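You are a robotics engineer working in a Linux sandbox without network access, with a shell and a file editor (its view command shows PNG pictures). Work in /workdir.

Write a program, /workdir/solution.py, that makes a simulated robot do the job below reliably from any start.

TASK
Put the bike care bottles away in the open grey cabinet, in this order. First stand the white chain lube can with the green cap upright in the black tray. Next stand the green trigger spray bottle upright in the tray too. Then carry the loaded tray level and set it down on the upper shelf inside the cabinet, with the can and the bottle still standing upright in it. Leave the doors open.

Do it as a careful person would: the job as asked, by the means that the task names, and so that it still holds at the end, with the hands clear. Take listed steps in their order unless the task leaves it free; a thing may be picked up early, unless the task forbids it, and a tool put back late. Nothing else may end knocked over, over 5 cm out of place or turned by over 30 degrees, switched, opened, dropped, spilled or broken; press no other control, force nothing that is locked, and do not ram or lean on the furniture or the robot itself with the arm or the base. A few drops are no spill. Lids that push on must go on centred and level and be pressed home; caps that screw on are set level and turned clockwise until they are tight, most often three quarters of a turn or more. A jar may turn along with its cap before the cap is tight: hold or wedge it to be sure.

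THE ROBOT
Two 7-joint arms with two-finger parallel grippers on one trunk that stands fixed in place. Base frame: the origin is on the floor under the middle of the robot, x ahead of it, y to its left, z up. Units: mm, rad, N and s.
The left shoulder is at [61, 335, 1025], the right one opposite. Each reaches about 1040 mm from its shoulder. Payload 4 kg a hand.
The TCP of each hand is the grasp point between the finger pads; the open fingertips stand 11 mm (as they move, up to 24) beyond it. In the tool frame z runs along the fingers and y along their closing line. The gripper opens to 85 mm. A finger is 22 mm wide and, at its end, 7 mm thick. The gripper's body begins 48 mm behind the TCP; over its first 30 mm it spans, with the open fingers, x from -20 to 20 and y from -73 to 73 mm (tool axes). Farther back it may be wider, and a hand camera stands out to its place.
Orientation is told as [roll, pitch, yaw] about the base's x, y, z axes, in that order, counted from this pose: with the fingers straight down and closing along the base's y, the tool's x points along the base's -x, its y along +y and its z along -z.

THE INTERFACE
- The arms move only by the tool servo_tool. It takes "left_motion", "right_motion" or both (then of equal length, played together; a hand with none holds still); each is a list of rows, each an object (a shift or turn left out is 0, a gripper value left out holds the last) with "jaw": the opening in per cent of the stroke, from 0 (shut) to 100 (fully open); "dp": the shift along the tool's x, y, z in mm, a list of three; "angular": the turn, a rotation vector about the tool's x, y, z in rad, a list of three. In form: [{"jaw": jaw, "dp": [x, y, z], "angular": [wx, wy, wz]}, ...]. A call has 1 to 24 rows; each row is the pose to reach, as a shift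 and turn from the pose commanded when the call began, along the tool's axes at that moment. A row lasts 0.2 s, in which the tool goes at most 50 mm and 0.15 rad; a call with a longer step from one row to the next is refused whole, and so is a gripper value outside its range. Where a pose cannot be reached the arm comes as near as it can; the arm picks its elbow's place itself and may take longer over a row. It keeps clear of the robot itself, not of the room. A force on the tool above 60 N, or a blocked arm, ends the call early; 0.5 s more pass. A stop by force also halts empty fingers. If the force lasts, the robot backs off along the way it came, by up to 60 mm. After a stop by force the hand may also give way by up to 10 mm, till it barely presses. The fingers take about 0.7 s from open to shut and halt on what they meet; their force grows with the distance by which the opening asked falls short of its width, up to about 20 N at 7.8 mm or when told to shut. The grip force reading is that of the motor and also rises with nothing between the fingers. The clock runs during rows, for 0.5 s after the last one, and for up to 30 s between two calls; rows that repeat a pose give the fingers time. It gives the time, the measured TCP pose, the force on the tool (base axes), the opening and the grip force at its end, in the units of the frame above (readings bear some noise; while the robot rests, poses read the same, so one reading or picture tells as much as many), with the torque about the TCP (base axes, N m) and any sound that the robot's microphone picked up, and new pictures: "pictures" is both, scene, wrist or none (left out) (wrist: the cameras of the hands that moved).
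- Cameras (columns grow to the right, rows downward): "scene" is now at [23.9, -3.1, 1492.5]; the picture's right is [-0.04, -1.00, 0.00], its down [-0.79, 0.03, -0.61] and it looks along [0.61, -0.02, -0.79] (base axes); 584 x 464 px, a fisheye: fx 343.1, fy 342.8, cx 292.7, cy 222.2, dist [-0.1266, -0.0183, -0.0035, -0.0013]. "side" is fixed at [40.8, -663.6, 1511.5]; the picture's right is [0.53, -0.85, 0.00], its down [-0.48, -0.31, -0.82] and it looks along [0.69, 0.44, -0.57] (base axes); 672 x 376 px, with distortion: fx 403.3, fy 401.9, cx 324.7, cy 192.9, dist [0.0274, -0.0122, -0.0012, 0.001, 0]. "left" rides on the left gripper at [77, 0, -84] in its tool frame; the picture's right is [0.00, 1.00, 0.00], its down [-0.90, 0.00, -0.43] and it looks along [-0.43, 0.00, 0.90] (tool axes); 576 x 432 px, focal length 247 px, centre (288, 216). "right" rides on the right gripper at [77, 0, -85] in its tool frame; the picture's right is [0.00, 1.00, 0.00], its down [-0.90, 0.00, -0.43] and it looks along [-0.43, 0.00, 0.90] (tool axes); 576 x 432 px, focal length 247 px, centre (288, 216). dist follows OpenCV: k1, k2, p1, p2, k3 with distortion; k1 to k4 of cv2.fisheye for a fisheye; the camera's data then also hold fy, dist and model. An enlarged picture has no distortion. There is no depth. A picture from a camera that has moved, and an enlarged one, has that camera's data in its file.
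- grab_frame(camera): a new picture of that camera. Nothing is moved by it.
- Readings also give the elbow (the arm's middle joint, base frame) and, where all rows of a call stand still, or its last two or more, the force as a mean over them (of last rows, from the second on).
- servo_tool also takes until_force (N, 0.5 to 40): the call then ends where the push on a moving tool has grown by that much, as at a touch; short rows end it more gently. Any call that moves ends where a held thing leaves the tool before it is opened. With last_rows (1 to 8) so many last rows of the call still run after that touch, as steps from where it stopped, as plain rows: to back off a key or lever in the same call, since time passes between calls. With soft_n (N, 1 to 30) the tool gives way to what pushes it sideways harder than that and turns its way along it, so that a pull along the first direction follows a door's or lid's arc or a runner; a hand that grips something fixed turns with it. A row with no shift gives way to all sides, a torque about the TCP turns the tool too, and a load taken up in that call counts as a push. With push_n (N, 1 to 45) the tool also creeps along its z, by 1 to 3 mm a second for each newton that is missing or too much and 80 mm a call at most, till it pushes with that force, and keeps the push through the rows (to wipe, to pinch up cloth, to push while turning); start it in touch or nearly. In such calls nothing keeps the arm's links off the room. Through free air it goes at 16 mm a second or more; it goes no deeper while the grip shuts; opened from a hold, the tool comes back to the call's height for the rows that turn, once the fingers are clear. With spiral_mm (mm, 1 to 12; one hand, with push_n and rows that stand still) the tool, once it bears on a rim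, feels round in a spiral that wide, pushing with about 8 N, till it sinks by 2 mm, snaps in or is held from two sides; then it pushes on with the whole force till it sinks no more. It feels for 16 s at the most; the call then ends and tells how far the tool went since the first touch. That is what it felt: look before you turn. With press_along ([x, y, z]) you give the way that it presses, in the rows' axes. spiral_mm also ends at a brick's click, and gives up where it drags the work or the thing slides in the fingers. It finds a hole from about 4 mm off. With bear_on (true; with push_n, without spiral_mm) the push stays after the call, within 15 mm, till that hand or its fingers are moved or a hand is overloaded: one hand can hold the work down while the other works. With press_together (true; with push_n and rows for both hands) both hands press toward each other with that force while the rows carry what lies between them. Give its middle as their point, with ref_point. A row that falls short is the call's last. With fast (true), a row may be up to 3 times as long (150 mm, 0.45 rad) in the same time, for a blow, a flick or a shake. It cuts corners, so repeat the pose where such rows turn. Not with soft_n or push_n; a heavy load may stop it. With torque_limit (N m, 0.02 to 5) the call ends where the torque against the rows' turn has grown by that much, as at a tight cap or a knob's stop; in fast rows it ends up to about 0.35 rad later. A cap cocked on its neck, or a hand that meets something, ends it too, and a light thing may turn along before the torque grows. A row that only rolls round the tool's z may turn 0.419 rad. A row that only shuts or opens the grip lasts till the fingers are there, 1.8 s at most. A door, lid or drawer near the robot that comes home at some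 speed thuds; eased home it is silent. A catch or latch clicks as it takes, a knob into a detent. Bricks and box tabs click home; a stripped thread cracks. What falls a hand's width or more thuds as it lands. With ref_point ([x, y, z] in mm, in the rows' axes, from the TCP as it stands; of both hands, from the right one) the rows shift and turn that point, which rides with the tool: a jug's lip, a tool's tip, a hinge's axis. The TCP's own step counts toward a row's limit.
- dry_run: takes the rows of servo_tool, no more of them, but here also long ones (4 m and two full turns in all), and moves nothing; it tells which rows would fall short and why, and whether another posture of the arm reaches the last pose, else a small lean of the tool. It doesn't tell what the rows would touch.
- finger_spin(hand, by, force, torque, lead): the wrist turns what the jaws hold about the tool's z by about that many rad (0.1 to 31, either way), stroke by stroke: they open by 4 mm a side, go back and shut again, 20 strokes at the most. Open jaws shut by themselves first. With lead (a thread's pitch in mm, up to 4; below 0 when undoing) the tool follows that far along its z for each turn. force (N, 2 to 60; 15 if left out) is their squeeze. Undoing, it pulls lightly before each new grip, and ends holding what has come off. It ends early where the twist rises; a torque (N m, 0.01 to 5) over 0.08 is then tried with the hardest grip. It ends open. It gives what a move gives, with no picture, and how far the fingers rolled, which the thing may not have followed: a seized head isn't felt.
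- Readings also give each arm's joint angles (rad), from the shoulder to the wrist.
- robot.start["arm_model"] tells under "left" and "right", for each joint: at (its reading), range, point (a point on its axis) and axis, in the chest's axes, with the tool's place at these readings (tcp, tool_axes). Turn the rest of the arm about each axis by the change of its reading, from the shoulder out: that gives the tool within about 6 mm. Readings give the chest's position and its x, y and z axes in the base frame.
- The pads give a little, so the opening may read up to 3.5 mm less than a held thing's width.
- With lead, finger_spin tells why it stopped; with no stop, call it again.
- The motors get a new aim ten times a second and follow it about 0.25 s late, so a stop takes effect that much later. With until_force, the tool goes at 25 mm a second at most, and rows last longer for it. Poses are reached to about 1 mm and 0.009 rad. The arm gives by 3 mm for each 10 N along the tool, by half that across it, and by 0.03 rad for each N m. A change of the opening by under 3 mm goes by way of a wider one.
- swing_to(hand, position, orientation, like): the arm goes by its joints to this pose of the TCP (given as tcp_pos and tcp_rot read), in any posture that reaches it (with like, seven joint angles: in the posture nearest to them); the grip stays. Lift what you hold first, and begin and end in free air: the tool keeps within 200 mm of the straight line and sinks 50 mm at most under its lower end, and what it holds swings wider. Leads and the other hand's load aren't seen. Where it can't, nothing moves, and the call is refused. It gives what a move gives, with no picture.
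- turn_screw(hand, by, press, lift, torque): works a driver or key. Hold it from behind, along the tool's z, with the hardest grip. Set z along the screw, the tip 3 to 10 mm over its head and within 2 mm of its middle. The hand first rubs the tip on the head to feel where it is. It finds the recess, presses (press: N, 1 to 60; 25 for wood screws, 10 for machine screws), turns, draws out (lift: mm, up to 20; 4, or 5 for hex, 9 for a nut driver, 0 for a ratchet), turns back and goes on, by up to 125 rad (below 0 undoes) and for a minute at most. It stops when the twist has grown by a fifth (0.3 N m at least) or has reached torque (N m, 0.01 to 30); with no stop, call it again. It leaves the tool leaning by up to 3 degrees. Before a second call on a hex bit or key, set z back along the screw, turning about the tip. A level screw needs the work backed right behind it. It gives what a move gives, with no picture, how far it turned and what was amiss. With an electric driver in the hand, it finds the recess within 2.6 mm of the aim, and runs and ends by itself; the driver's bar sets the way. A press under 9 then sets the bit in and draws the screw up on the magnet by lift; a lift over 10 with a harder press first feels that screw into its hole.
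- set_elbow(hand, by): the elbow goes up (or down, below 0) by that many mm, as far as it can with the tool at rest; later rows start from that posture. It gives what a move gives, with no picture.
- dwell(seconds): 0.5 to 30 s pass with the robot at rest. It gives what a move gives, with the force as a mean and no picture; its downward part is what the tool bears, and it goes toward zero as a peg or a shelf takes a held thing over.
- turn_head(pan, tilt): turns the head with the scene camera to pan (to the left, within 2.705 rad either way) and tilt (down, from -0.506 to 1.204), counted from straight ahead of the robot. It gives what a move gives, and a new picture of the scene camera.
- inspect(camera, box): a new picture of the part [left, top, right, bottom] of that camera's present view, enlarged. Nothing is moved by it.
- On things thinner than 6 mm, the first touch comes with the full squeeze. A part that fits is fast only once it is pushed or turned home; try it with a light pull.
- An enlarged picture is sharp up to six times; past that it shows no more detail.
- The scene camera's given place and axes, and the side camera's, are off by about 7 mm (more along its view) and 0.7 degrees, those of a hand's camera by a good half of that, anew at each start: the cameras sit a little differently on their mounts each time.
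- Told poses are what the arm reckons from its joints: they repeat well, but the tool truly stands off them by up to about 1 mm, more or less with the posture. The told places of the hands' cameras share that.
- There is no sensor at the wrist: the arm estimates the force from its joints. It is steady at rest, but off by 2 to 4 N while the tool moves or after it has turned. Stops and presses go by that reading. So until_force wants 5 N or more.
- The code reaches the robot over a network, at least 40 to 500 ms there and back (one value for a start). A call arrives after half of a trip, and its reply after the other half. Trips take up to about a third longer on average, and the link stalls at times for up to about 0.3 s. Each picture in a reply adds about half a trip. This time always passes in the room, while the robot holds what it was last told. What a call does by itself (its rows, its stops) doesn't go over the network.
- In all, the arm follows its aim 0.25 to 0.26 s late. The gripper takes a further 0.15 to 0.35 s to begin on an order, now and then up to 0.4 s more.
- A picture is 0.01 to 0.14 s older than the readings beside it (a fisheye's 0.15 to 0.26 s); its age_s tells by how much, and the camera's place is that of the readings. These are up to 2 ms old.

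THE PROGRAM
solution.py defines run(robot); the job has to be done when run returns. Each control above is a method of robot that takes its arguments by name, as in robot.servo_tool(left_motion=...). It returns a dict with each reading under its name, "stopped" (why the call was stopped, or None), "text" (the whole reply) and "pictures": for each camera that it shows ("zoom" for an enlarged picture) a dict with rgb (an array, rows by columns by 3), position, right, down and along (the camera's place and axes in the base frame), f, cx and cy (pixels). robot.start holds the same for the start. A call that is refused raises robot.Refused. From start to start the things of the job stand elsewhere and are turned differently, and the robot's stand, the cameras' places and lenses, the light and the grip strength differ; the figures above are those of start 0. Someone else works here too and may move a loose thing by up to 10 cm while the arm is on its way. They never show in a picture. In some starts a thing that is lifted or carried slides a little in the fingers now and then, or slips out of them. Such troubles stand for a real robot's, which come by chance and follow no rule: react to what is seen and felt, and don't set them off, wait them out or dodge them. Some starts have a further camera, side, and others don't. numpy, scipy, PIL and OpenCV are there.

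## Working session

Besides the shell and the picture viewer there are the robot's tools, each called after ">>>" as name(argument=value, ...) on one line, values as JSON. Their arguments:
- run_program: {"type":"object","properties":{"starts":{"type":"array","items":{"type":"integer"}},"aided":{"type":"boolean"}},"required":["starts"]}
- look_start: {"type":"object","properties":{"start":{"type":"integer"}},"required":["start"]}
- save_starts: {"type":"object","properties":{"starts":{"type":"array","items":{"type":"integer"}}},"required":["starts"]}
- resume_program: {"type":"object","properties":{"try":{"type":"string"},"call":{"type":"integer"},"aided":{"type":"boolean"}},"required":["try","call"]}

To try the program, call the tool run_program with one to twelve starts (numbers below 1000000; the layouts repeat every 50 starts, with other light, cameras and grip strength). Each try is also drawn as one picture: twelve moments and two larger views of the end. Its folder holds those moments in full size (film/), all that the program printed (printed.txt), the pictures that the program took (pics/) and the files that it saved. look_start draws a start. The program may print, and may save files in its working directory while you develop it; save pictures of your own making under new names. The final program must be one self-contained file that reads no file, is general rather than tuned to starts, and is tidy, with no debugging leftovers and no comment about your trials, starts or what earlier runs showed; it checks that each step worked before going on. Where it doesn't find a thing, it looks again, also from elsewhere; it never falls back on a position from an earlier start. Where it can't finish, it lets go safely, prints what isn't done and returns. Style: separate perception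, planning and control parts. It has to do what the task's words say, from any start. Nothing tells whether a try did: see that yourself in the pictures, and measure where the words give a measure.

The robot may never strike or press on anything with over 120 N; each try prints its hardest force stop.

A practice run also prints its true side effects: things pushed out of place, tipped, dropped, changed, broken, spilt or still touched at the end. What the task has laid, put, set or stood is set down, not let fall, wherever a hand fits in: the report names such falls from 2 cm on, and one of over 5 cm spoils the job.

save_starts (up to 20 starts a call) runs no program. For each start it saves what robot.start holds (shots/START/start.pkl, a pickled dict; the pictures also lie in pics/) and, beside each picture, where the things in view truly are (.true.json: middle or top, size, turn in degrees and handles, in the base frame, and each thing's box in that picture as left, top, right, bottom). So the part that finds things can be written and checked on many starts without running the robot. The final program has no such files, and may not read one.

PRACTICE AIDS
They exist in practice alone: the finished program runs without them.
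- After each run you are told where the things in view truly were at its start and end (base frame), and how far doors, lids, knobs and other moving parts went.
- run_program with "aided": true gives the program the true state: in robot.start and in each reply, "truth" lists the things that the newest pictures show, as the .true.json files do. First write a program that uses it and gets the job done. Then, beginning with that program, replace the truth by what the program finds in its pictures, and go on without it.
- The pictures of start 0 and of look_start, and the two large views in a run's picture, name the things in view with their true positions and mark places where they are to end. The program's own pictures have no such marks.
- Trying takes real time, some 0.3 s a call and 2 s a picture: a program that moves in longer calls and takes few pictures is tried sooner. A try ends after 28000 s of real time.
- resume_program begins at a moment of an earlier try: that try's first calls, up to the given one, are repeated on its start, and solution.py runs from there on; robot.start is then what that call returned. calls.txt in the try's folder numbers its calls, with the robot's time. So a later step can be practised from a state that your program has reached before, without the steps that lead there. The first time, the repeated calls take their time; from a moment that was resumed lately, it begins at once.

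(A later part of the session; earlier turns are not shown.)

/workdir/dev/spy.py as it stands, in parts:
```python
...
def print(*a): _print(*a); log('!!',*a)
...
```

```bash
cd /workdir && cat src/b_sight.py
```

```text
# ======================================================================================
# Perception
# ======================================================================================
# Each thing is a set of edges. Those on its outline are sought in the pictures of all three
# cameras, and one least-squares fit gives the things' poses and the errors of the cameras' mounts.

CAMERAS = ("scene", *SIDES)
UNKNOWNS = (*CAMERAS, "cabinet", *WEIGHT)
# How the inside of an outline differs from the outside, and a clear step in each of these cues.
# The cabinet's paint is a bluish grey, against which the tray is dark and yellowish.
GREEN, ORANGE, LIGHT, BLUISH, DRAB = range(5)
CONTRAST = (22.0, 30.0, 0.15, 0.05, 0.3)
SURE, LIKELY, FOUND = 0.65, 0.5, 0.38           # shares of an outline that are seen where they should be
PLAIN_SIGHT, LONGEST_NUDGE = 12, 130.0          # outline points seen beyond the likely share; mm
COARSE, FINE = (30, 22, 15, 10, 6, 4, 3), (12, 8, 5, 4, 3)      # mm within which edges are sought, in turn
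FREE_ROWS = 0.85                                # of a hand's picture; the gripper fills the rest
CLUTTER_HEIGHT = 130.0

# Standard deviations of poses, at first and from look to look: shifts along x, y and z, then turns about them.
SCENE_ERROR, SCENE_DRIFT = (5, 5, 10, 0.012, 0.012, 0.012), (0.2, 0.2, 0.2, 2e-4, 2e-4, 2e-4)
WRIST_ERROR, WRIST_DRIFT = (2.5, 2.5, 5, 0.007, 0.007, 0.007), (0.3, 0.3, 0.3, 6e-4, 6e-4, 6e-4)
CABINET_ERROR, CABINET_DRIFT = (40, 40, 0.2, 1e-4, 1e-4, 0.1), (0.1, 0.1, 0, 0, 0, 1e-4)
STANDING_ERROR, STANDING_DRIFT = (30, 30, 0.3, 0.002, 0.002, 0.5), (3, 3, 0, 0, 0, 0.05)
ONE_HAND_ERROR, TWO_HAND_ERROR = (2, 2, 10, 0.04, 0.04, 0.15), (2, 2, 6, 0.05, 0.015, 0.03)
RIDING_ERROR = (1.5, 1.5, 0.4, 0.003, 0.003, 0.02)
ERRORS = np.concatenate([SCENE_ERROR, *[WRIST_ERROR] * 2, CABINET_ERROR, *[STANDING_ERROR] * 3])
DRIFTS = np.concatenate([SCENE_DRIFT, *[WRIST_DRIFT] * 2, CABINET_DRIFT, *[STANDING_DRIFT] * 3])

Edges = namedtuple("Edges", "points first second cues")       # first, second: normals of the faces that meet
Outline = namedtuple("Outline", "points pixels normals scale cues")     # scale: pixels to a mm


def joined(*parts):
    return Edges(*map(np.concatenate, zip(*parts)))


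def solid(cue, rings, power=2.0, count=40):
    """The edges of a mesh through superellipses, each given as (z, middle's x, half length, half width)."""
    rings = np.array(rings, float)
    heights = np.union1d(rings[:, 0], np.arange(rings[0, 0], rings[-1, 0], 6.0))
    z, x, a, b = (np.interp(heights, rings[:, 0], column)[:, None] for column in rings.T)
    angle = np.linspace(0, 2 * np.pi, count, endpoint=False)
    radius = (np.abs(np.cos(angle)) ** power + np.abs(np.sin(angle)) ** power) ** (-1 / power)
    corners = np.stack(np.broadcast_arrays(x + a * radius * np.cos(angle), b * radius * np.sin(angle), z), -1)
    following = np.roll(corners, -1, 1)
    faces = unit(np.cross(following[:-1] - corners[1:], following[1:] - corners[:-1]))
    lid = np.zeros_like(faces[:1]) + [0, 0, 1]
    points, first, second = (np.concatenate(pair).reshape(-1, 3) for pair in (
        ((corners + following) / 2, (corners[:-1] + corners[1:]) / 2),
        (np.concatenate([-lid, faces]), np.roll(faces, 1, 1)),
        (np.concatenate([faces, lid]), faces)))
    return Edges(points, first, second, np.full(len(points), cue))


def border(cue, start, end, outward, count):
    """A straight edge of a thin plate."""
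    points = np.linspace(start, end, 2 * count + 1)[1::2]
    face = np.zeros_like(points) + unit(np.cross(np.subtract(end, start), outward))
    lip = 0.05 * unit(np.array(outward, float))
    return Edges(points, lip + face, lip - face, np.full(count, cue))


def cabinet_edges():
    """The rim of the top and the front of the upper shelf."""
    parts = [border(LIGHT, (x, -SHELF_HALF, z - TOP_THICK), (x, SHELF_HALF, z - TOP_THICK), (-1, 0, -1), count)
             for x, z, count in ((0, TOP_Z, 40), (SHELF_FRONT, SHELF_Z, 20))]
    parts += [border(BLUISH, (0, y, TOP_Z), (TOP_DEPTH, y, TOP_Z), (0, y, 0), 24) for y in (-TOP_HALF, TOP_HALF)]
    parts += [border(BLUISH, (TOP_DEPTH, -TOP_HALF, TOP_Z), (TOP_DEPTH, TOP_HALF, TOP_Z), (1, 0, 0), 30)]
    return joined(*parts)


def pad_edges():
    """The light flanks of the fully open finger pads, in the tool frame."""
    x, near, far, parts = 11.3, -26.3, 8.0, []
    for sign in (1, -1):
        inner, outer = sign * 43.85, sign * 49.2
        parts += [border(LIGHT, (x, inner, near), (x, inner, far), (0, -sign, 0), 12),
                  border(LIGHT, (x, outer, near), (x, outer, -2), (0, sign, 0), 10),
                  border(LIGHT, (x, inner, near), (x, outer, near), (0, 0, -1), 5)]
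    return joined(*parts)


def bottle_edges():
    """The green body, less its labels and its joint to the collar, and the orange collar, trigger and nozzle."""
    body = solid(GREEN, [(0, 0, 35, 21), (4, 0, 40.5, 26), (75, 0, 40.7, 26), (87, 0, 38.4, 24.3), (103, 0, 30.4, 20),
                         (118, 0, 22.8, 17.7), (132, 0, 15.6, 14.8), (140, 0, 12.6, 12.6), (160, 0, 12.3, 12.3)], 2.2)
    x, _, z = body.points.T
    bare = (z < 158) & ((z > 66) | (np.abs(x) > 34))
    return joined(Edges(*(a[bare] for a in body)),
                  solid(ORANGE, [(163, 0, 16, 16), (180, 0, 16, 16)], count=20),
                  solid(ORANGE, [(156, 36.5, 3, 5), (164, 43, 4, 6), (180, 41, 5, 6), (195, 38, 6, 6)], 4, 12),
                  solid(ORANGE, [(206, 51, 7, 7.5), (221, 51, 7, 7.5)], 4, 16))


EDGES = {
    "cabinet": cabinet_edges(), "pads": pad_edges(), "bottle": bottle_edges(),
    "tray": solid(DRAB, [(0, 0, 90.5, 75.5), (TRAY_HEIGHT - 2, 0, *TRAY_HALF), (TRAY_HEIGHT, 0, *TRAY_HALF)], 16, 80),
    "can": solid(GREEN, [(CAP_Z, 0, 32.7, 32.7), (170, 0, 32.2, 32.2), (174, 0, 31, 31), (CAN_HEIGHT, 0, 27, 27)])}
YAWS = {"tray": np.arange(-90, 90, 6) * DEG, "can": np.zeros(1), "bottle": np.arange(-180, 180, 20) * DEG}


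def blocked(eye, points, balls, prisms):
    """Whether a ball (x, y, z, radius) or a prism stands between the eye and each point."""
    distance = length(points - eye)
    offsets = balls[:, :3] - eye
    along = (points - eye) / distance[:, None] @ offsets.T
    aside = (offsets ** 2).sum(1) - along ** 2
    hidden = ((aside < balls[:, 3] ** 2) & (along > balls[:, 3]) & (along < distance[:, None] + 10)).any(1)
    for pose, half, _ in prisms:
        start, ends = carried(inverse(pose), [eye]), carried(inverse(pose), points)
        crossings = (np.array([3 - half, half - 3])[:, None] - start) / (ends - start + 1e-9)
        entry, leaving = crossings.min(0).max(-1), crossings.max(0).min(-1)
        hidden |= (entry < leaving) & (entry > 0) & (entry < 1 - 3 / distance)
    return hidden


class View:
    """One picture, and the place from which it was taken."""

    def __init__(self, camera, picture, mounts):
        self.camera, self.mounts = camera, mounts
        axes = Rotation.from_matrix(np.array([picture[key] for key in ("right", "down", "along")]).T)
        self.told = from_parts(picture["position"], axes.as_matrix())
        self.focal = np.array([picture["f"], picture.get("fy", picture["f"])])
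        self.centre = np.array([picture["cx"], picture["cy"]])
        self.fisheye = picture["dist"] if picture.get("model") == "fisheye" else None
        self.size = np.multiply(picture["rgb"].shape[1::-1], (1, FREE_ROWS if camera in SIDES else 1))
        self.rgb = cv2.GaussianBlur(picture["rgb"].astype(np.float32), (0, 0), 0.7)
        grey = self.rgb.mean(-1)
        red, green, blue = np.moveaxis(self.rgb, -1, 0)
        gain = np.clip(100 / (cv2.GaussianBlur(grey, (0, 0), 12) + 1), 1, 2.2)
        light = np.log(grey + 15)
        tint = np.log(blue + 15) - light
        usual = np.median(tint[light > 3.5])
        bluish = 1.5 * np.clip(tint - usual, -0.1, 0.1)
        cues = (gain * np.maximum(green - np.maximum(red, blue), 0),
                gain * np.maximum(np.minimum(red - green, green - blue), 0), light, bluish, -5 * bluish - 0.5 * light)
        self.cues = [np.float32(cue / contrast) for cue, contrast in zip(cues, CONTRAST)]

    @property
    def pose(self):
        return self.told @ self.mounts[self.camera]

    def project(self, points):
        local = (points - origin(self.pose)) @ self.pose[:3, :3]
        if self.fisheye is None:
            return local[..., :2] / np.maximum(local[..., 2:], 1.0) * self.focal + self.centre
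        angle = np.arctan2(length(local[..., :2]), local[..., 2])
        bent = angle * np.polyval([*self.fisheye[::-1], 1], np.minimum(angle, 1.3) ** 2)
        return unit(local[..., :2]) * bent[..., None] * self.focal + self.centre

    def contains(self, pixels):
        return ((pixels > 4) & (pixels < self.size - 5)).all(-1)

    def sample(self, pixels, cues):
        """The cue of each outline point, at pixels (K, N, 2)."""
        values = np.zeros(pixels.shape[:-1])
        for cue in np.unique(cues):
            values[:, cues == cue] = cv2.remap(self.cues[cue], np.float32(pixels[:, cues == cue]), None,
                                               cv2.INTER_LINEAR, borderMode=cv2.BORDER_REPLICATE)
        return values

    def outline(self, edges, pose, balls=np.zeros((0, 4)), prisms=()):
        """The points of a thing's outline that are in the picture and not hidden."""
        eye = origin(self.pose)
        toward = carried(inverse(pose), [eye]) - edges.points
        first, second = (edges.first * toward).sum(1), (edges.second * toward).sum(1)
        on = first * second < 0
        normals = unit(np.abs(second[on, None]) * edges.first[on] + np.abs(first[on, None]) * edges.second[on])
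        points, normals = carried(pose, edges.points[on]), normals @ pose[:3, :3].T
        pixels = self.project(points)
        tangents = unit(self.project(points + np.cross(normals, unit(points - eye))) - pixels)
        across = tangents[:, ::-1] * [1, -1]
        scale = ((self.project(points + normals) - pixels) * across).sum(1)
        shown = self.contains(pixels) & ((points - eye) @ self.pose[:3, 2] > 20) & ~blocked(eye, points, balls, prisms)
        return Outline(*(a[shown] for a in (points, pixels, across * np.sign(scale)[:, None], np.abs(scale), edges.cues[on])))

    def agreement(self, outline, margin, pixels=None):
        """How well each outline point has its cue on the inside and not on the outside, 1 at best."""
        pixels = outline.pixels[None] if pixels is None else pixels
        if not len(outline.cues):
            return np.zeros(pixels.shape[:-1])
        offset = outline.normals * np.maximum(margin * outline.scale, 2.0)[:, None]
        step = self.sample(pixels - offset, outline.cues) - self.sample(pixels + offset, outline.cues)
        return np.clip(step, -0.5, 1) * self.contains(pixels)

    def edge_offsets(self, outline, reach):
        """How far outward (px) the likeliest edge lies from each outline point, and how clear it is."""
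        marks = np.arange(-12, 13)
        stride = np.maximum(reach * outline.scale, 4.0) / 10
        line = outline.pixels + marks[:, None, None] * stride[:, None] * outline.normals
        profile = np.mean([self.sample(line + side * outline.normals[:, ::-1] * [1, -1], outline.cues)
                           for side in (-1.5, 0, 1.5)], 0)
        step = np.maximum(profile[:-4] - profile[4:], 0)
        best = (np.sqrt(step) * np.exp(-(marks[2:-2, None] / 11) ** 2)).argmax(0)
        near = np.abs(np.arange(len(step))[:, None] - best) <= 3
        peak = (step * near).max(0)
        weights = near * np.maximum(step - 0.6 * peak, 0)
        return marks[2:-2] @ weights / (weights.sum(0) + 1e-9) * stride, np.clip(2 * peak - 0.4, 0, 1)

    def slopes(self, outline, frame):
        """How far each outline point moves outward (px) with the six small motions of a frame."""
        moved = self.project(outline.points[:, None] + frame[:3, :3].T) - outline.pixels[:, None]
        along = (moved * outline.normals[:, None]).sum(-1)
        return np.hstack([along, np.cross(carried(inverse(frame), outline.points), along)])


def pose_error(reference, pose):
    step = inverse(reference) @ pose
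    return np.concatenate([origin(step), rotation_vector(step)])


def level_shifts(frame, reach, step):
    """A square of level shifts along a frame's axes."""
    steps = np.arange(-reach, reach + 1, step)
    return origin(shift(*grid(steps, steps))) @ frame[:3, :3].T


class Sight:
    """Knows where the things are. things holds their poses; one that is set there is the next look's guess."""

    def __init__(self, driver):
        self.driver = driver
        self.things, self.clutter = {}, []
        self.mounts = dict.fromkeys(CAMERAS, np.eye(4))
        self.known, self.covariance = dict(self.mounts), np.diag(ERRORS ** 2)       # from the looks so far
        self.views, self.pads_found, self.box = {}, set(), None

    # ---- taking pictures

    def find_cabinet(self):
        """Find the cabinet, turning the head elsewhere while it is not seen, and aim the head at it."""
        pictures = {camera: self.driver.robot.start["pictures"][camera] for camera in CAMERAS}
        for pan in (None, 0.0, -0.9, 0.9, -1.8, 1.8):
            if pan is not None:
                pictures["scene"] = self.driver.call("turn_head", pan=pan, tilt=0.85)["pictures"]["scene"]
            self.take_in(pictures)
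            self.assume("cabinet", self.search_cabinet(), CABINET_ERROR)
            self.fit(COARSE)
            if self.support("cabinet") > LIKELY:
                return self.aim_head()
        raise Failure("the cabinet cannot be found")

    def aim_head(self):
        """Turn the head to the cabinet, and choose the part of its view that is enlarged from now on."""
        cabinet = self.things["cabinet"]
        x, y, z = origin(cabinet @ shift(150, 0, TOP_Z)) - origin(self.views["scene"].pose)
        reply = self.driver.call("turn_head", pan=float(np.arctan2(y, x)), tilt=float(np.arctan2(-z, np.hypot(x, y))))
        view = View("scene", reply["pictures"]["scene"], self.mounts)
        corners = [(x, y, z) for y in (-TOP_HALF - 25, TOP_HALF + 25) for x, z in (
            (0, TOP_Z), (60, TOP_Z + BOTTLE_HEIGHT), (TOP_DEPTH, TOP_Z + BOTTLE_HEIGHT), (0, SHELF_Z - 40))]
        pixels = np.clip(view.project(carried(cabinet, corners)), 0, view.size)
        self.box = [int(value) for value in (*pixels.min(0), *pixels.max(0))]

    def look(self, held=()):
        """Update every pose from new pictures; held names a thing in hand, and then those that ride on it."""
        pictures = {"scene": self.driver.call("inspect", camera="scene", box=self.box)["pictures"]["zoom"]}
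        for side in SIDES:
            pictures[side] = self.driver.call("grab_frame", camera=side)["pictures"][side]
        self.digest(pictures, held)

    def take_in(self, pictures):
        driver = self.driver
        self.views = {camera: View(camera, picture, self.mounts) for camera, picture in pictures.items()}
        self.balls = np.vstack([np.column_stack(driver.arms[side].balls(driver.joints(side), driver.opening(side)))
                                for side in SIDES]) + [0, 0, 0, 2]
        self.open_sides = {side for side in SIDES if side in pictures and driver.opening(side) > STROKE - 1.5}
        for side in self.open_sides - self.pads_found:
            self.search_pads(side)

    def digest(self, pictures, held):
        self.take_in(pictures)
        if held:
            self.assume_held(held)
        for name in WEIGHT:
            if self.things.get(name) is not self.known.get(name):
                self.assume(name, self.resting(name, self.things[name]), STANDING_ERROR)
        unsure = np.sqrt(self.covariance.diagonal()[:3].sum()) > 8
        covariance = self.fit(COARSE if unsure else FINE)
        for name in ("tray", "bottle", "can"):
            if name not in held and self.found_elsewhere(name):
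                covariance = self.fit(FINE)
        if "bottle" in self.things and "bottle" not in held and self.turned_round():
            covariance = self.fit(FINE)
        self.covariance = covariance + np.diag(DRIFTS ** 2)
        self.known = {name: pose for name, pose in {**self.mounts, **self.things}.items() if name not in held}

    def find_clutter(self):
        """Note the room taken by coloured things on the upper shelf, and by all that is behind them."""
        cabinet, view, cell = self.things["cabinet"], self.views["scene"], 3.0
        x, y = np.meshgrid(np.arange(SHELF_FRONT + 10, 340, cell), np.arange(-SHELF_HALF, SHELF_HALF, cell))
        points = origin(cabinet @ shift(x, y, SHELF_Z))
        tints = np.log(cv2.remap(view.rgb, np.float32(view.project(points)), None, cv2.INTER_LINEAR) + 10)
        tints -= tints.mean(-1, keepdims=True)
        hidden = blocked(origin(view.pose), points.reshape(-1, 3), self.balls, furniture_prisms(cabinet)[:1])
        coloured = (length(tints - np.median(tints, (0, 1))) > 0.19) & ~hidden.reshape(x.shape)
        count, labels = cv2.connectedComponents(cv2.morphologyEx(np.uint8(coloured), cv2.MORPH_OPEN, np.ones((3, 3))))
        patches = [labels == label for label in range(1, count)]
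        self.clutter = [prism(cabinet, (x[patch].min(), TOP_DEPTH), (y[patch].min(), y[patch].max()),
                              (SHELF_Z, SHELF_Z + CLUTTER_HEIGHT), min(np.ptp(y[patch]) / 2, 45))
                        for patch in patches if patch.sum() > 30]

    # ---- weighing a pose

    def outlines(self, name, pose):
        """A thing's outline in each view, less what the robot, the furniture and other things hide."""
        balls = [self.balls] + [np.column_stack([carried(self.things[other], thing_balls(other)[:, :3]),
                                                 thing_balls(other)[:, 3] + 2])
                                for other in WEIGHT if other != name and other in self.things]
        prisms = furniture_prisms(self.things["cabinet"])
        if name == "bottle":                    # its own head and neck hide the orange parts from behind
            prisms += [prism(pose, (-42, 45), (-15, 15), (181, 227)), prism(pose, (-11, 11), (-11, 11), (110, 190))]
        return [(view, view.outline(EDGES[name], pose, np.vstack(balls), prisms)) for view in self.views.values()]

    def evidence(self, name, pose, margin):
        return np.concatenate([view.agreement(outline, margin)[0] for view, outline in self.outlines(name, pose)])

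    def support(self, name, pose=None, margin=2.0):
        """The share of a thing's outline that is seen; it is low also where little of it is in view."""
        pose = self.things.get(name) if pose is None else pose
        scores = [] if pose is None else self.evidence(name, pose, margin)
        return np.sum(scores) / (len(scores) + 6)

    def sees(self, name):
        return self.support(name) > FOUND

    def misses(self, name):
        """Whether a thing's place is in view, and the thing is not there."""
        return (FOUND - self.evidence(name, self.things[name], 3.0)).sum() > 6

    def likeliest(self, name, poses, margin):
        return max(poses, key=lambda pose: (self.evidence(name, pose, margin) - 0.3).sum())

    def resting(self, name, pose):
        """The pose in which a thing stands level on what is under it."""
        (x, y, _), ground = origin(pose), ground_under(pose)
        if name != "tray" and "tray" in self.things:
            ground += TRAY_FLOOR * (np.abs(origin(inverse(self.things["tray"]) @ pose)[:2]) < FLOOR_HALF).all()
        return placed(x, y, ground, yaw_of(pose))

    # ---- searching

    def best_shift(self, name, poses, shifts, margin, cameras=CAMERAS):
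        """Of these poses after each of these shifts, the one at which the outline agrees best."""
        scores = np.zeros((len(poses), len(shifts)))
        for (row, pose), view in itertools.product(zip(scores, poses), self.views.values()):
            if view.camera in cameras:
                outline = view.outline(EDGES[name], pose)
                outline = Outline(*(a[::len(outline.cues) // 60 + 1] for a in outline))
                row += view.agreement(outline, margin, view.project(outline.points + shifts[:, None])).sum(1)
        i, j = np.unravel_index(scores.argmax(), scores.shape)
        return shift(*shifts[j]) @ poses[i]

    def search_cabinet(self):
        """The likeliest pose of a cabinet that faces the robot from within its reach."""
        poses = turn("z", np.arange(-120, 121, 4) * DEG) @ shift(550)
        return self.best_shift("cabinet", poses, level_shifts(np.eye(4), 320, 16), 16.0, ["scene"])

    def search_top(self, name):
        """The likeliest pose of a thing that stands anywhere on the cabinet's top."""
        cabinet = self.things["cabinet"]
        yaws = yaw_of(self.things.get(name, cabinet)) + YAWS[name]
        found = [self.best_shift(name, placed(*origin(cabinet @ shift(x, y, TOP_Z)), yaws),
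                                 level_shifts(cabinet, 72, 8), 6.0)
                 for x, y in zip(*grid([80, 230, 380], [-300, -150, 0, 150, 300]))]
        pose = self.resting(name, self.likeliest(name, found, 5.0))
        return self.best_shift(name, pose @ turn("z", YAWS[name] / 20), level_shifts(cabinet, 10, 2), 3.0)

    def found_elsewhere(self, name):
        """Look for a thing that is not clearly seen at its place. Tells whether it has a new one.

        A glimpse counts only close to a place that is seen to be empty; anywhere else much of the outline has to show.
        """
        guess = self.things.get(name)
        if guess is not None and (ground_under(guess) == SHELF_Z or self.support(name) > SURE):
            return False
        found = self.search_top(name)
        nudged = guess is not None and self.misses(name) and gap(guess, found)[0] < LONGEST_NUDGE
        plain = (self.evidence(name, found, 3.0) - LIKELY).sum() > PLAIN_SIGHT
        better = self.support(name, found, 3.0) > max(self.support(name, guess, 3.0) + 0.06, LIKELY)
        if accepted := better and (nudged or plain):
            self.assume(name, found, STANDING_ERROR)
        return accepted

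    def turned_round(self):
        """The bottle's body is alike at both ends: have it face the way of its orange parts. Tells if it did not."""
        poses = either_way(self.things["bottle"])
        scores = [sum((view.agreement(outline, 3.0)[0, outline.cues == ORANGE] - 0.3).sum()
                      for view, outline in self.outlines("bottle", pose)) for pose in poses]
        if wrong := scores[1] > scores[0] + 4:
            self.assume("bottle", poses[1], STANDING_ERROR)
        return wrong

    def search_slide(self, names):
        """How far the held things have most likely slid down in the fingers."""
        pose = self.things[names[0]]
        drops = np.arange(0, np.clip(pose[2, 3] - ground_under(pose), 0, 70) + 4, 3.0)
        return max(drops, key=lambda drop: sum((self.evidence(name, raised(self.things[name], -drop), 3.0) - 0.3).sum()
                                               for name in names))

    def search_pads(self, side):
        """Move a hand's camera on its mount till it sees the finger pads where they are."""
        view, tool = self.views[side], self.driver.pose(side)
        steps = np.linspace(-1, 1, 21)
        shifts = origin(shift(*grid(10 * steps, 10 * steps, 18 * steps))) @ view.pose[:3, :3].T
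        seeming = self.best_shift("pads", [tool], shifts, 1.2, [side])
        if view.agreement(view.outline(EDGES["pads"], seeming), 1.2).mean() > 0.85:
            self.mounts[side] = inverse(view.told) @ tool @ inverse(seeming) @ view.pose
            self.pads_found.add(side)

    # ---- fitting

    def assume(self, name, pose, error):
        """Start afresh on a pose, with these standard deviations."""
        self.things[name] = self.known[name] = pose
        own = np.repeat(np.array(UNKNOWNS) == name, 6)
        self.covariance[own] = self.covariance[:, own] = 0
        self.covariance[own, own] = np.square(error)

    def assume_held(self, names):
        """Start afresh on things that can only move as one, with the first of them."""
        drop, shared = self.search_slide(names), np.zeros((len(UNKNOWNS), 6, 6))
        for name in names:
            self.assume(name, raised(self.things[name], -drop), RIDING_ERROR)
            local = inverse(self.things[name]) @ self.things[names[0]]
            axes = local[:3, :3]
            shared[UNKNOWNS.index(name)] = np.block([[axes, np.cross(origin(local), axes.T).T], [0 * axes, axes]])
        shared = shared.reshape(-1, 6) * (ONE_HAND_ERROR if len(names) == 1 else TWO_HAND_ERROR)
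        self.covariance += shared @ shared.T

    def fit(self, reaches):
        """Adjust all poses to the edges within each reach in turn; returns their covariance."""
        prior = np.linalg.inv(self.covariance)
        for reach in reaches:
            slopes, offsets, weights, scales = self.measure(reach)
            poses = {**self.mounts, **self.things}
            off = np.concatenate([pose_error(self.known[name], poses[name]) if name in poses else np.zeros(6)
                                  for name in UNKNOWNS])
            change = np.zeros(len(prior))
            for width in (2.0, 0.5, 0.3, 0.2):
                tolerance = np.maximum(reach * scales, 4.0) * width
                weighted = slopes.T * weights / (1 + ((offsets - slopes @ change) / tolerance) ** 2) ** 2
                information = prior + weighted @ slopes
                change = np.linalg.solve(information, weighted @ offsets - prior @ off)
            for name, step in zip(UNKNOWNS, change.reshape(-1, 6)):
                if name in poses:
                    (self.mounts if name in CAMERAS else self.things)[name] = poses[name] @ displacement(step[:3], step[3:])
        return np.linalg.inv(information)

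    def measure(self, reach):
        """For each outline point: its slopes by all poses, its edge's offset, a weight, and its scale."""
        sightings = [(name, *pair) for name, pose in self.things.items() for pair in self.outlines(name, pose)]
        sightings += [("pads", self.views[side], self.views[side].outline(EDGES["pads"], self.driver.pose(side)))
                      for side in self.open_sides & self.pads_found]
        rows = [(np.zeros((0, len(ERRORS))), [], [], [])]
        for name, view, outline in sightings:
            count = len(outline.cues)
            if count:
                slopes = np.zeros((count, len(UNKNOWNS), 6))
                slopes[:, UNKNOWNS.index(view.camera)] = -view.slopes(outline, view.pose)
                if name != "pads":
                    slopes[:, UNKNOWNS.index(name)] = view.slopes(outline, self.things[name])
                    slopes[:, UNKNOWNS.index("can"), 5] = 0             # it is round
                offsets, clear = view.edge_offsets(outline, 2.0 if name == "pads" else reach)
                variance = 0.6 ** 2 + ((0.2 if name == "pads" else 0.8) * outline.scale) ** 2
                rows.append((slopes.reshape(count, -1), offsets, clear / variance / (1 + count / 25), outline.scale))
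        return [np.concatenate(column) for column in zip(*rows)]
```

```bash
cd /workdir && cat > /tmp/sw2.py <<'E'
import numpy as np,glob
np.set_printoptions(precision=2,suppress=True,linewidth=200)
D=[];N=[]
for f in sorted(glob.glob('runs/*/swings.txt')):
    d=np.loadtxt(f,ndmin=2); D.append(d); N+=[f.split('/')[1]]*len(d)
D=np.vstack(D); N=np.array(N); e=D[:,0]; L=D[:,8:15]; G=D[:,15:22]
print(len(e))
for name,col,edges in (('q2',1,[-2,-1,-.8,-.6,-.5,-.4,-.3,-.2,-.1,0,.1,.2,.4,.6,.8,1,1.2,1.4,2]),('q6',5,[-2.2,-1,-.6,-.5,-.4,-.3,0,.3,.4,.5,.6,.8,1,2.2])):
    print(name)
    for a,b in zip(edges,edges[1:]):
        m=(L[:,col]>=a)&(L[:,col]<b)
        if m.any(): print('  %.1f..%.1f n %d  >0.2: %d  >0.5: %d max %.2f'%(a,b,m.sum(),(e[m]>.2).sum(),(e[m]>.5).sum(),e[m].max()))
for i in np.flatnonzero(e>0.3): print(N[i],'%.2f'%e[i],L[i],G[i])
E
python /tmp/sw2.py
```

```text
1598
q2
  -2.0..-1.0 n 2  >0.2: 2  >0.5: 1 max 1.20
  -1.0..-0.8 n 9  >0.2: 5  >0.5: 4 max 1.67
  -0.8..-0.6 n 25  >0.2: 6  >0.5: 6 max 2.61
  -0.6..-0.5 n 4  >0.2: 0  >0.5: 0 max 0.09
  -0.5..-0.4 n 12  >0.2: 0  >0.5: 0 max 0.03
  -0.4..-0.3 n 10  >0.2: 0  >0.5: 0 max 0.04
  -0.3..-0.2 n 30  >0.2: 0  >0.5: 0 max 0.08
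  -0.2..-0.1 n 64  >0.2: 0  >0.5: 0 max 0.15
  -0.1..0.0 n 11  >0.2: 0  >0.5: 0 max 0.13
  0.0..0.1 n 15  >0.2: 0  >0.5: 0 max 0.09
  0.1..0.2 n 65  >0.2: 0  >0.5: 0 max 0.13
  0.2..0.4 n 314  >0.2: 2  >0.5: 1 max 0.62
  0.4..0.6 n 455  >0.2: 1  >0.5: 1 max 0.75
  0.6..0.8 n 362  >0.2: 2  >0.5: 2 max 0.79
  0.8..1.0 n 143  >0.2: 0  >0.5: 0 max 0.20
  1.0..1.2 n 50  >0.2: 1  >0.5: 0 max 0.26
  1.2..1.4 n 19  >0.2: 2  >0.5: 0 max 0.39
  1.4..2.0 n 8  >0.2: 0  >0.5: 0 max 0.08
q6
  -2.2..-1.0 n 105  >0.2: 0  >0.5: 0 max 0.15
  -1.0..-0.6 n 96  >0.2: 0  >0.5: 0 max 0.15
  -0.6..-0.5 n 39  >0.2: 0  >0.5: 0 max 0.14
  -0.5..-0.4 n 61  >0.2: 1  >0.5: 0 max 0.26
  -0.4..-0.3 n 78  >0.2: 0  >0.5: 0 max 0.16
  -0.3..0.0 n 38  >0.2: 0  >0.5: 0 max 0.14
  0.0..0.3 n 60  >0.2: 2  >0.5: 1 max 0.70
  0.3..0.4 n 96  >0.2: 2  >0.5: 2 max 0.65
  0.4..0.5 n 74  >0.2: 3  >0.5: 3 max 0.85
  0.5..0.6 n 52  >0.2: 0  >0.5: 0 max 0.08
  0.6..0.8 n 161  >0.2: 2  >0.5: 2 max 2.61
  0.8..1.0 n 181  >0.2: 5  >0.5: 3 max 1.67
  1.0..2.2 n 557  >0.2: 6  >0.5: 4 max 1.27
031_start107 0.65 [-1.24  0.75 -1.27  1.13 -0.6   0.38  0.75] [-1.16  0.64 -0.96  1.13 -1.06  0.51  1.02]
032_start103 0.98 [ 1.35 -0.72  0.99  1.27 -0.57  0.72  2.65] [ 1.09 -0.43  1.32  1.28 -1.25  1.07  2.97]
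032_start114 0.62 [-0.49  0.4  -0.66  1.06 -0.46  0.36  0.11] [-0.29  0.35 -0.31  1.07 -0.85  0.43  0.36]
033_start137 0.75 [-1.22  0.55 -1.39  1.26 -0.45  0.41  0.03] [-1.1   0.4  -1.02  1.26 -0.96  0.56  0.35]
035_start126 0.79 [-0.91  0.79 -1.1   1.66 -0.16  0.96  0.69] [-0.41  0.6  -0.66  1.46 -0.33  1.2   0.61]
035_start130 2.61 [ 0.45 -0.67  0.18  1.23 -0.59  0.72  2.73] [-1.25 -0.39  0.31  1.23 -2.21  1.8   2.91]
037_start115 0.39 [-0.73  1.28 -1.65  1.66 -0.18  0.88  1.42] [-0.74  1.14 -1.49  1.66 -0.42  0.94  1.62]
037_start115 0.67 [-0.38 -0.63  0.39  1.42  0.8   1.44  0.61] [-0.81 -0.53  0.41  1.42  0.42  1.24  0.89]
037_start115 1.67 [-0.18 -0.94  0.66  1.52 -0.07  0.94  0.02] [-0.87 -0.44  1.04  1.53 -1.12  1.45  0.76]
037_start115 0.84 [-0.57 -0.75  0.43  1.87 -0.72  0.48  0.27] [-1.01 -0.62  0.42  1.87 -1.22  0.82  0.64]
037_start115 1.27 [-0.17 -0.91  0.59  1.41  0.42  1.03 -0.08] [-0.63 -0.62  0.91  1.42 -0.46  1.04  0.58]
037_start115 0.70 [-0.38 -0.61  0.62  1.75 -1.08  0.26  0.87] [-0.79 -0.47  0.56  1.75 -1.48  0.57  1.08]
037_start165 0.39 [-0.73  1.28 -1.65  1.66 -0.18  0.88  1.42] [-0.74  1.15 -1.49  1.66 -0.42  0.93  1.63]
037_start165 1.66 [-0.18 -0.94  0.66  1.52 -0.07  0.94  0.02] [-0.87 -0.44  1.04  1.52 -1.11  1.46  0.76]
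037_start165 0.85 [-0.57 -0.75  0.43  1.87 -0.72  0.48  0.26] [-1.01 -0.62  0.42  1.87 -1.22  0.82  0.64]
037_start165 0.42 [-0.67 -1.09  0.67  1.2  -0.6   1.49  0.  ] [-0.8  -0.98  0.89  1.2  -0.85  1.63  0.15]
037_start165 1.20 [-0.45 -1.37  0.49  1.21 -0.36  1.43 -0.13] [-0.77 -1.07  1.17  1.23 -1.04  1.81  0.29]
037_start165 0.95 [-0.7  -0.97  0.76  1.45 -0.26  1.46  0.36] [-1.05 -0.64  1.13  1.45 -0.74  1.74  0.84]
037_start165 0.44 [ 0.03 -0.85  1.14  1.25 -0.98  1.34  0.58] [-0.05 -0.7   1.37  1.25 -1.24  1.54  0.67]
```

```bash
cd /workdir && ls -la /tmp/l15* && cat /tmp/l15b.py; cat dev/state.py; cat dev/r5.py; cat mkr.sh
```

```text
-rw-r--r-- 1 agent agent  788 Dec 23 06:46 /tmp/l15.py
-rw-r--r-- 1 agent agent 1384 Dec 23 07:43 /tmp/l15b.py
import sys; sys.argv=['x']
exec(open('/workdir/dev/sim.py').read().split("if __name__")[0])
R=Robot(15,0); J=R.job=Job(R); J.driver.readings.update(R.reply()); J.sight.find_cabinet(); J.survey(); P=J.planner(); C=P.cabinet
print(P.arms['left'].hand,P.arms['left'].upper,P.arms['left'].fore)
def loaded(T):
    Q=P.imagining(tray=T); Q=Q.imagining(can=Q.seats('can')[0]); return Q.imagining(bottle=Q.seats('bottle')[0])
def best(T,side,lean):
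    Q=loaded(T)
    tools=wall_grips(0,lean,CARRY_SPLAY,0.,0.) if side=='left' else wall_grips(2,-lean,CARRY_SPLAY,np.pi,0.)
    i,q=Q.arms[side].postures(T@tools); out=np.full(len(lean),-1.)
    if len(i): np.maximum.at(out,i,Q.comfort(side,q,26.,WEIGHT,True))
    return out
lean=np.arange(16,73,8)*DEG
def row(x,y,z,yaw):
    T=C@placed(x,y,z,yaw*DEG); around=[p for i,p in enumerate(P.fixed) if i!=SHELF_PRISM]
    f=lambda a:' '.join('%2d'%(9.9*v) if v>0 else ' .' for v in a)
    print('%4d %4d %4d %3d fit %5.2f'%(x,y,z,yaw,P.load_comfort('tray',T,around)),'L',f(best(T,'left',lean)),'| R',f(best(T,'right',lean)))
for yaw in(-30,-15,0,15,30):
    for y in(60,120,180,230): row(32+tray_extent(yaw*DEG),y,482,yaw)
for z in (925,785,700,625):
  for yaw in(-45,-30,-15,0,15):
    for y in(160,200,240): row((-22 if z>800 else -4)-tray_extent(yaw*DEG),y,z,yaw)
for yaw in(-30,-15,0,15,30):
    for y in(60,120,180,240): row(105,y,918,yaw)
import sys,os; sys.path.insert(0,'/workdir')
from mont import mont
for f in ('src/a_head.py','dev/tr.py','src/b_sight.py','src/c_plan.py','src/d_control.py','src/e_job.py'): exec(compile(open('/workdir/'+f).read(),f,'exec'))
class FakeRobot: pass
def state(d,k):
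    r=pickle.load(open(f'/workdir/runs/{d}/look{k:03d}.pkl','rb')); R=FakeRobot(); R.start=load(int(d.split('start')[-1])%50)[0]
    J=Job(R); J.driver.readings.update(r['readings']); J.things.update(r['after']); S=J.sight; S.clutter=r['clutter']
    b=r['before']; S.mounts.update(b['mounts']); S.pads_found=b['pads']
    r['pictures']={c:{**p,'rgb':cv2.imdecode(p['rgb'],1)} for c,p in r['pics'].items()}
    return J,r
def redo(d,k):
    J,r=state(d,k); S=J.sight; S.things.clear(); S.things.update(r['guess']); S.known=r['before']['known']; S.covariance=r['before']['cov']
    S.digest(r['pictures'],r['held']); return J,r
exec('def overlay'+open('/workdir/dev/replay.py').read().split('def overlay')[1].split('def err')[0])
def run(robot):
    J=rebuilt(robot,'037_start115'); D=J.driver; D.call('grab_frame',camera='left'); inhand(J)
    def rep(tag):
        h=inhand(J); r=D.readings; log(tag,desc(h[2],J.things['cabinet'])[:-4],'pr',h[1].round(1),h[0][1].round(0),'w %.1f'%r['right_grip_width'],r['right_finger_force'],r['right_contact_force'],r['right_torque'])
    rep('start'); D.set_jaws({'right':0}); rep('shut')
    T=J.things['tray']; pivot=T@shift(0,77,20)
    D.glide({'right':[raised(D.pose('right'),10)]},GENTLE); rep('up'); pivot=raised(pivot,10)
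    for i in range(8):
        D.glide({'right':[pivot@turn('x',-3*DEG)@inverse(pivot)@D.pose('right')]},CREEP); rep('roll %d'%(3*i+3))
        if inhand(J)[1][1]>0.5: break
    for i in range(3):
        D.glide({'right':[raised(D.pose('right'),15)]},STEADY); rep('up')
    for i in range(2):
        D.glide({'right':[raised(D.pose('right'),60),D.pose('right')]},STEADY); rep('bob')
    D.call('dwell',seconds=10); rep('dwell')
#!/bin/bash
cd /workdir; ./build.sh solution.py src/a_head.py src/b_sight.py src/c_plan.py src/d_control.py src/e_job.py dev/spy.py dev/resume.py $1
```

View /workdir/runs/037_start115/try.png

```text
The path /workdir/runs/037_start115/try.png does not exist. Please provide a valid path.
```

```bash
cd /workdir && ls runs/037_start115 | grep -v look | head -20; ls runs/037_start115/film; export OMP_NUM_THREADS=1 OPENBLAS_NUM_THREADS=1; python /tmp/l15b.py
```

```text
calls.txt
film
film.png
log.txt
pics
printed.txt
solution.py
swings.txt
00_0s.png
01_30s.png
02_80s.png
03_108s.png
04_138s.png
05_174s.png
06_219s.png
07_277s.png
08_343s.png
09_448s.png
10_553s.png
11_662s.png
309.50023662872127 420.78131467117623 314.3395107767774
 162   60  482 -30 fit -1.06 L  .  .  .  .  .  .  .  . | R  2  .  4  1  0  2  6  1
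 162  120  482 -30 fit -0.85 L  .  .  .  .  .  .  .  . | R  3  2  7  7  9  9  8  1
 162  180  482 -30 fit  1.00 L  .  .  .  .  .  .  .  . | R  4  6  9  9  9  9  7  1
 162  230  482 -30 fit -0.09 L  .  .  .  .  .  .  .  . | R  5  8  9  9  9  9  8  1
 151   60  482 -15 fit -1.06 L  .  .  .  .  .  2  1  . | R  3  .  .  .  .  .  0  1
 151  120  482 -15 fit -0.20 L  .  .  .  .  .  .  .  . | R  3  1  3  1  .  .  2  2
 151  180  482 -15 fit  0.77 L  .  .  .  .  .  .  .  . | R  4  3  6  7  9  6  8  2
 151  230  482 -15 fit  0.76 L  .  .  .  .  .  .  .  . | R  5  6  9  9  9  9  8  2
 133   60  482   0 fit  0.44 L  .  .  0  4  6  3  3  2 | R  2  1  .  .  .  .  .  .
 133  120  482   0 fit  0.44 L  .  .  2  6  8  7  7  2 | R  3  1  1  .  .  .  0  0
 133  180  482   0 fit  1.00 L  .  .  .  .  .  0  1  . | R  4  2  2  4  .  .  1  2
 133  230  482   0 fit  1.00 L  .  .  .  .  .  .  .  . | R  5  3  4  7  7  5  6  2
 151   60  482  15 fit -1.06 L  .  .  0  3  3  3  4  . | R  .  .  1  .  .  .  .  .
 151  120  482  15 fit -1.06 L  .  .  3  6  6  5  4  2 | R  0  3  1  .  .  .  0  .
 151  180  482  15 fit  0.71 L  .  .  4  7  9  8  6  2 | R  4  3  1  2  .  .  2  .
 151  230  482  15 fit  0.76 L  .  .  .  .  .  .  .  . | R  3  4  2  2  4  2  3  .
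 162   60  482  30 fit -1.06 L  .  .  .  0  .  .  .  . | R  .  .  .  .  .  .  .  .
 162  120  482  30 fit -1.06 L  .  .  2  5  3  3  .  . | R  .  .  2  .  .  .  .  .
 162  180  482  30 fit  1.00 L  .  1  5  7  7  5  5  1 | R  0  5  3  .  .  0  .  .
 162  230  482  30 fit -0.09 L  .  .  .  1  5  7  6  1 | R  1  4  3  0  3  3  .  .
-154  160  925 -45 fit  1.00 L  9  9  9  9  9  9  9  9 | R  9  9  9  9  9  9  9  9
-154  200  925 -45 fit  1.00 L  9  9  9  9  9  9  9  9 | R  9  9  9  9  9  9  9  9
-154  240  925 -45 fit  1.00 L  9  9  9  9  9  9  9  9 | R  9  9  9  9  9  9  9  9
-152  160  925 -30 fit  1.00 L  9  9  9  9  9  9  9  9 | R  6  8  9  9  9  9  9  9
-152  200  925 -30 fit  1.00 L  9  9  9  9  9  9  9  9 | R  9  9  9  9  9  9  9  9
-152  240  925 -30 fit  1.00 L  9  9  9  9  9  9  9  9 | R  9  9  9  9  9  9  9  8
-141  160  925 -15 fit  1.00 L  9  9  9  9  9  9  9  6 | R  2  3  4  5  7  4  .  .
-141  200  925 -15 fit  1.00 L  9  9  9  9  9  9  9  5 | R  5  6  7  9  9  8  6  5
-141  240  925 -15 fit  1.00 L  9  9  9  9  9  9  9  6 | R  9  9  9  9  9  9  9  9
-123  160  925   0 fit  1.00 L  9  9  9  9  9  9  8  6 | R  .  .  .  .  .  .  .  .
-123  200  925   0 fit  1.00 L  9  9  9  9  9  9  7  4 | R  2  1  .  .  .  1  2  3
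-123  240  925   0 fit  1.00 L  9  9  9  9  9  9  6  2 | R  5  4  4  4  4  4  5  7
-141  160  925  15 fit  1.00 L  9  9  9  9  9  9  9  7 | R  .  .  .  .  .  .  .  .
-141  200  925  15 fit  1.00 L  9  9  9  9  9  9  6  4 | R  1  .  .  .  .  .  .  .
-141  240  925  15 fit  1.00 L  9  9  9  9  9  7  3  1 | R  4  1  .  .  .  .  .  .
-136  160  785 -45 fit  1.00 L  9  9  9  9  9  2  .  . | R  .  3  8  9  9  9  9  9
-136  200  785 -45 fit  1.00 L  3  0  .  .  .  .  .  . | R  3  8  9  9  9  9  9  9
-136  240  785 -45 fit  0.07 L  .  .  .  .  .  .  .  . | R  8  9  9  9  9  9  9  9
-134  160  785 -30 fit  1.00 L  9  9  9  9  9  7  1  . | R  .  .  .  5  9  9  9  9
-134  200  785 -30 fit  1.00 L  .  .  .  .  .  .  .  . | R  .  1  5  9  9  9  9  9
-134  240  785 -30 fit  0.89 L  .  .  .  .  .  .  .  . | R  2  6  9  9  9  9  9  9
-123  160  785 -15 fit  1.00 L  9  9  9  9  9  9  9  9 | R  .  .  .  .  .  4  4  1
-123  200  785 -15 fit  1.00 L  .  .  .  .  .  .  .  . | R  .  .  .  .  4  8  9  8
-123  240  785 -15 fit  1.00 L  .  .  .  .  .  .  .  . | R  .  .  2  5  9  9  9  9
-105  160  785   0 fit  1.00 L  9  9  9  9  9  9  9  9 | R  .  .  .  .  .  .  .  2
-105  200  785   0 fit  1.00 L  .  1  3  5  7  9  9  9 | R  .  .  .  .  .  .  1  5
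-105  240  785   0 fit  0.42 L  .  .  .  .  .  .  .  . | R  .  .  .  .  .  .  4  8
-123  160  785  15 fit  1.00 L  9  9  9  9  9  9  9  9 | R  .  .  .  .  .  .  .  .
-123  200  785  15 fit  1.00 L  9  9  9  9  9  9  8  9 | R  .  .  .  .  .  .  .  .
-123  240  785  15 fit -0.13 L  .  .  .  1  4  7  6  6 | R  .  .  .  .  .  .  .  .
-136  160  700 -45 fit  1.00 L  1  8  2  .  .  .  .  . | R  .  .  .  .  .  .  .  .
-136  200  700 -45 fit  1.00 L  .  .  .  .  .  .  .  . | R  1  2  2  1  .  .  .  .
-136  240  700 -45 fit  0.07 L  .  .  .  .  .  .  .  . | R  7  9  9  9  9  6  3  2
-134  160  700 -30 fit -0.05 L  9  9  6  1  .  .  .  . | R  .  .  .  .  .  .  .  .
-134  200  700 -30 fit  1.00 L  .  .  .  .  .  .  .  . | R  .  .  2  1  .  .  .  .
-134  240  700 -30 fit  0.89 L  .  .  .  .  .  .  .  . | R  .  5  9  9  8  3  .  .
-123  160  700 -15 fit -0.43 L  9  9  9  9  7  4  5  8 | R  .  .  .  .  .  .  .  .
-123  200  700 -15 fit  1.00 L  .  .  .  .  .  .  .  . | R  .  .  .  1  0  .  .  .
-123  240  700 -15 fit  1.00 L  .  .  .  .  .  .  .  . | R  .  .  1  6  9  4  .  .
-105  160  700   0 fit -0.01 L  9  9  9  9  9  9  9  6 | R  .  .  .  .  .  .  .  .
-105  200  700   0 fit  1.00 L  .  .  2  5  7  9  9  8 | R  .  .  .  .  .  .  .  .
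-105  240  700   0 fit  0.42 L  .  .  .  .  .  .  .  . | R  .  .  .  .  .  4  5  .
-123  160  700  15 fit -0.77 L  9  9  9  9  9  9  9  0 | R  .  .  .  .  .  .  .  .
-123  200  700  15 fit  0.99 L  4  9  9  9  9  9  9  3 | R  .  .  .  .  .  .  .  .
-123  240  700  15 fit -0.13 L  .  .  .  1  4  7  9  5 | R  .  .  .  .  .  .  .  .
-136  160  625 -45 fit  1.00 L  1  .  .  .  .  .  .  . | R  .  .  .  .  .  .  .  .
-136  200  625 -45 fit  1.00 L  .  .  .  .  .  .  .  . | R  .  .  .  .  .  .  .  .
-136  240  625 -45 fit  0.07 L  .  .  .  .  .  .  .  . | R  .  .  .  1  4  5  1  .
-134  160  625 -30 fit  1.00 L  2  .  .  .  .  .  .  . | R  .  .  .  .  .  .  .  .
-134  200  625 -30 fit  1.00 L  .  .  .  .  .  .  .  . | R  .  .  .  .  .  .  .  .
-134  240  625 -30 fit  0.89 L  .  .  .  .  .  .  .  . | R  .  .  .  .  .  .  .  .
-123  160  625 -15 fit  1.00 L  5  4  3  1  2  3  5  4 | R  .  .  .  .  .  .  .  .
-123  200  625 -15 fit  1.00 L  .  .  .  .  .  .  .  . | R  .  .  .  .  .  .  .  .
-123  240  625 -15 fit  1.00 L  .  .  .  .  .  .  .  . | R  .  .  3  0  .  .  .  .
-105  160  625   0 fit  1.00 L  9  9  9  9  9  9  .  . | R  .  .  .  .  .  .  .  .
-105  200  625   0 fit  1.00 L  .  .  0  5  7  9  2  . | R  .  .  .  .  .  .  .  .
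-105  240  625   0 fit  0.42 L  .  .  .  .  .  .  .  . | R  .  .  .  .  .  .  .  .
-123  160  625  15 fit  1.00 L  9  9  9  9  7  .  .  . | R  .  .  .  .  .  .  .  .
-123  200  625  15 fit  1.00 L  2  9  9  9  9  2  .  . | R  .  .  .  .  .  .  .  .
-123  240  625  15 fit -0.13 L  .  .  .  1  4  6  .  . | R  .  .  .  .  .  .  .  .
 105   60  918 -30 fit  1.00 L  .  .  .  .  4  7  9  9 | R  6  2  .  .  .  .  .  .
 105  120  918 -30 fit  1.00 L  .  .  .  1  5  9  9  9 | R  8  5  3  .  .  .  .  .
 105  180  918 -30 fit  1.00 L  .  .  .  2  6  9  9  9 | R  9  9  8  7  7  7  7  8
 105  240  918 -30 fit  1.00 L  .  .  .  2  7  9  9  2 | R  9  9  9  9  9  9  9  9
 105   60  918 -15 fit  1.00 L  .  .  0  5  9  9  9  9 | R  8  2  .  .  .  .  .  .
 105  120  918 -15 fit  1.00 L  .  .  3  7  9  9  9  9 | R  9  4  .  .  .  .  .  .
 105  180  918 -15 fit  1.00 L  .  .  4  9  9  9  9  9 | R  9  8  4  1  .  .  .  .
 105  240  918 -15 fit  1.00 L  .  .  5  9  9  9  9  9 | R  9  9  9  7  5  4  4  4
 105   60  918   0 fit  1.00 L  .  0  5  9  9  9  9  9 | R  9  5  .  .  .  .  .  .
 105  120  918   0 fit  1.00 L  .  2  7  9  9  9  9  9 | R  9  6  .  .  .  .  .  .
 105  180  918   0 fit  1.00 L  .  4  9  9  9  9  9  9 | R  9  8  3  .  .  .  .  .
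 105  240  918   0 fit  1.00 L  0  5  9  9  9  9  9  9 | R  9  9  7  3  .  .  .  .
 105   60  918  15 fit  1.00 L  .  4  8  8  9  9  9  9 | R  9  9  4  .  .  .  .  .
 105  120  918  15 fit  1.00 L  2  7  9  9  9  9  9  9 | R  9  9  4  .  .  .  .  .
 105  180  918  15 fit  1.00 L  3  8  9  9  9  9  9  9 | R  9  9  5  .  .  .  .  .
 105  240  918  15 fit  1.00 L  4  9  9  9  9  9  9  9 | R  9  9  8  2  .  .  .  .
 105   60  918  30 fit  1.00 L  1  5  8  8  9  6  .  . | R  9  9  9  6  .  .  .  .
 105  120  918  30 fit  1.00 L  5  9  9  9  9  9  9  9 | R  9  9  9  4  .  .  .  .
 105  180  918  30 fit  1.00 L  7  9  9  9  9  9  9  9 | R  9  9  9  3  .  .  .  .
 105  240  918  30 fit  1.00 L  8  9  9  9  9  9  9  9 | R  9  9  9  5  .  .  .  .
```

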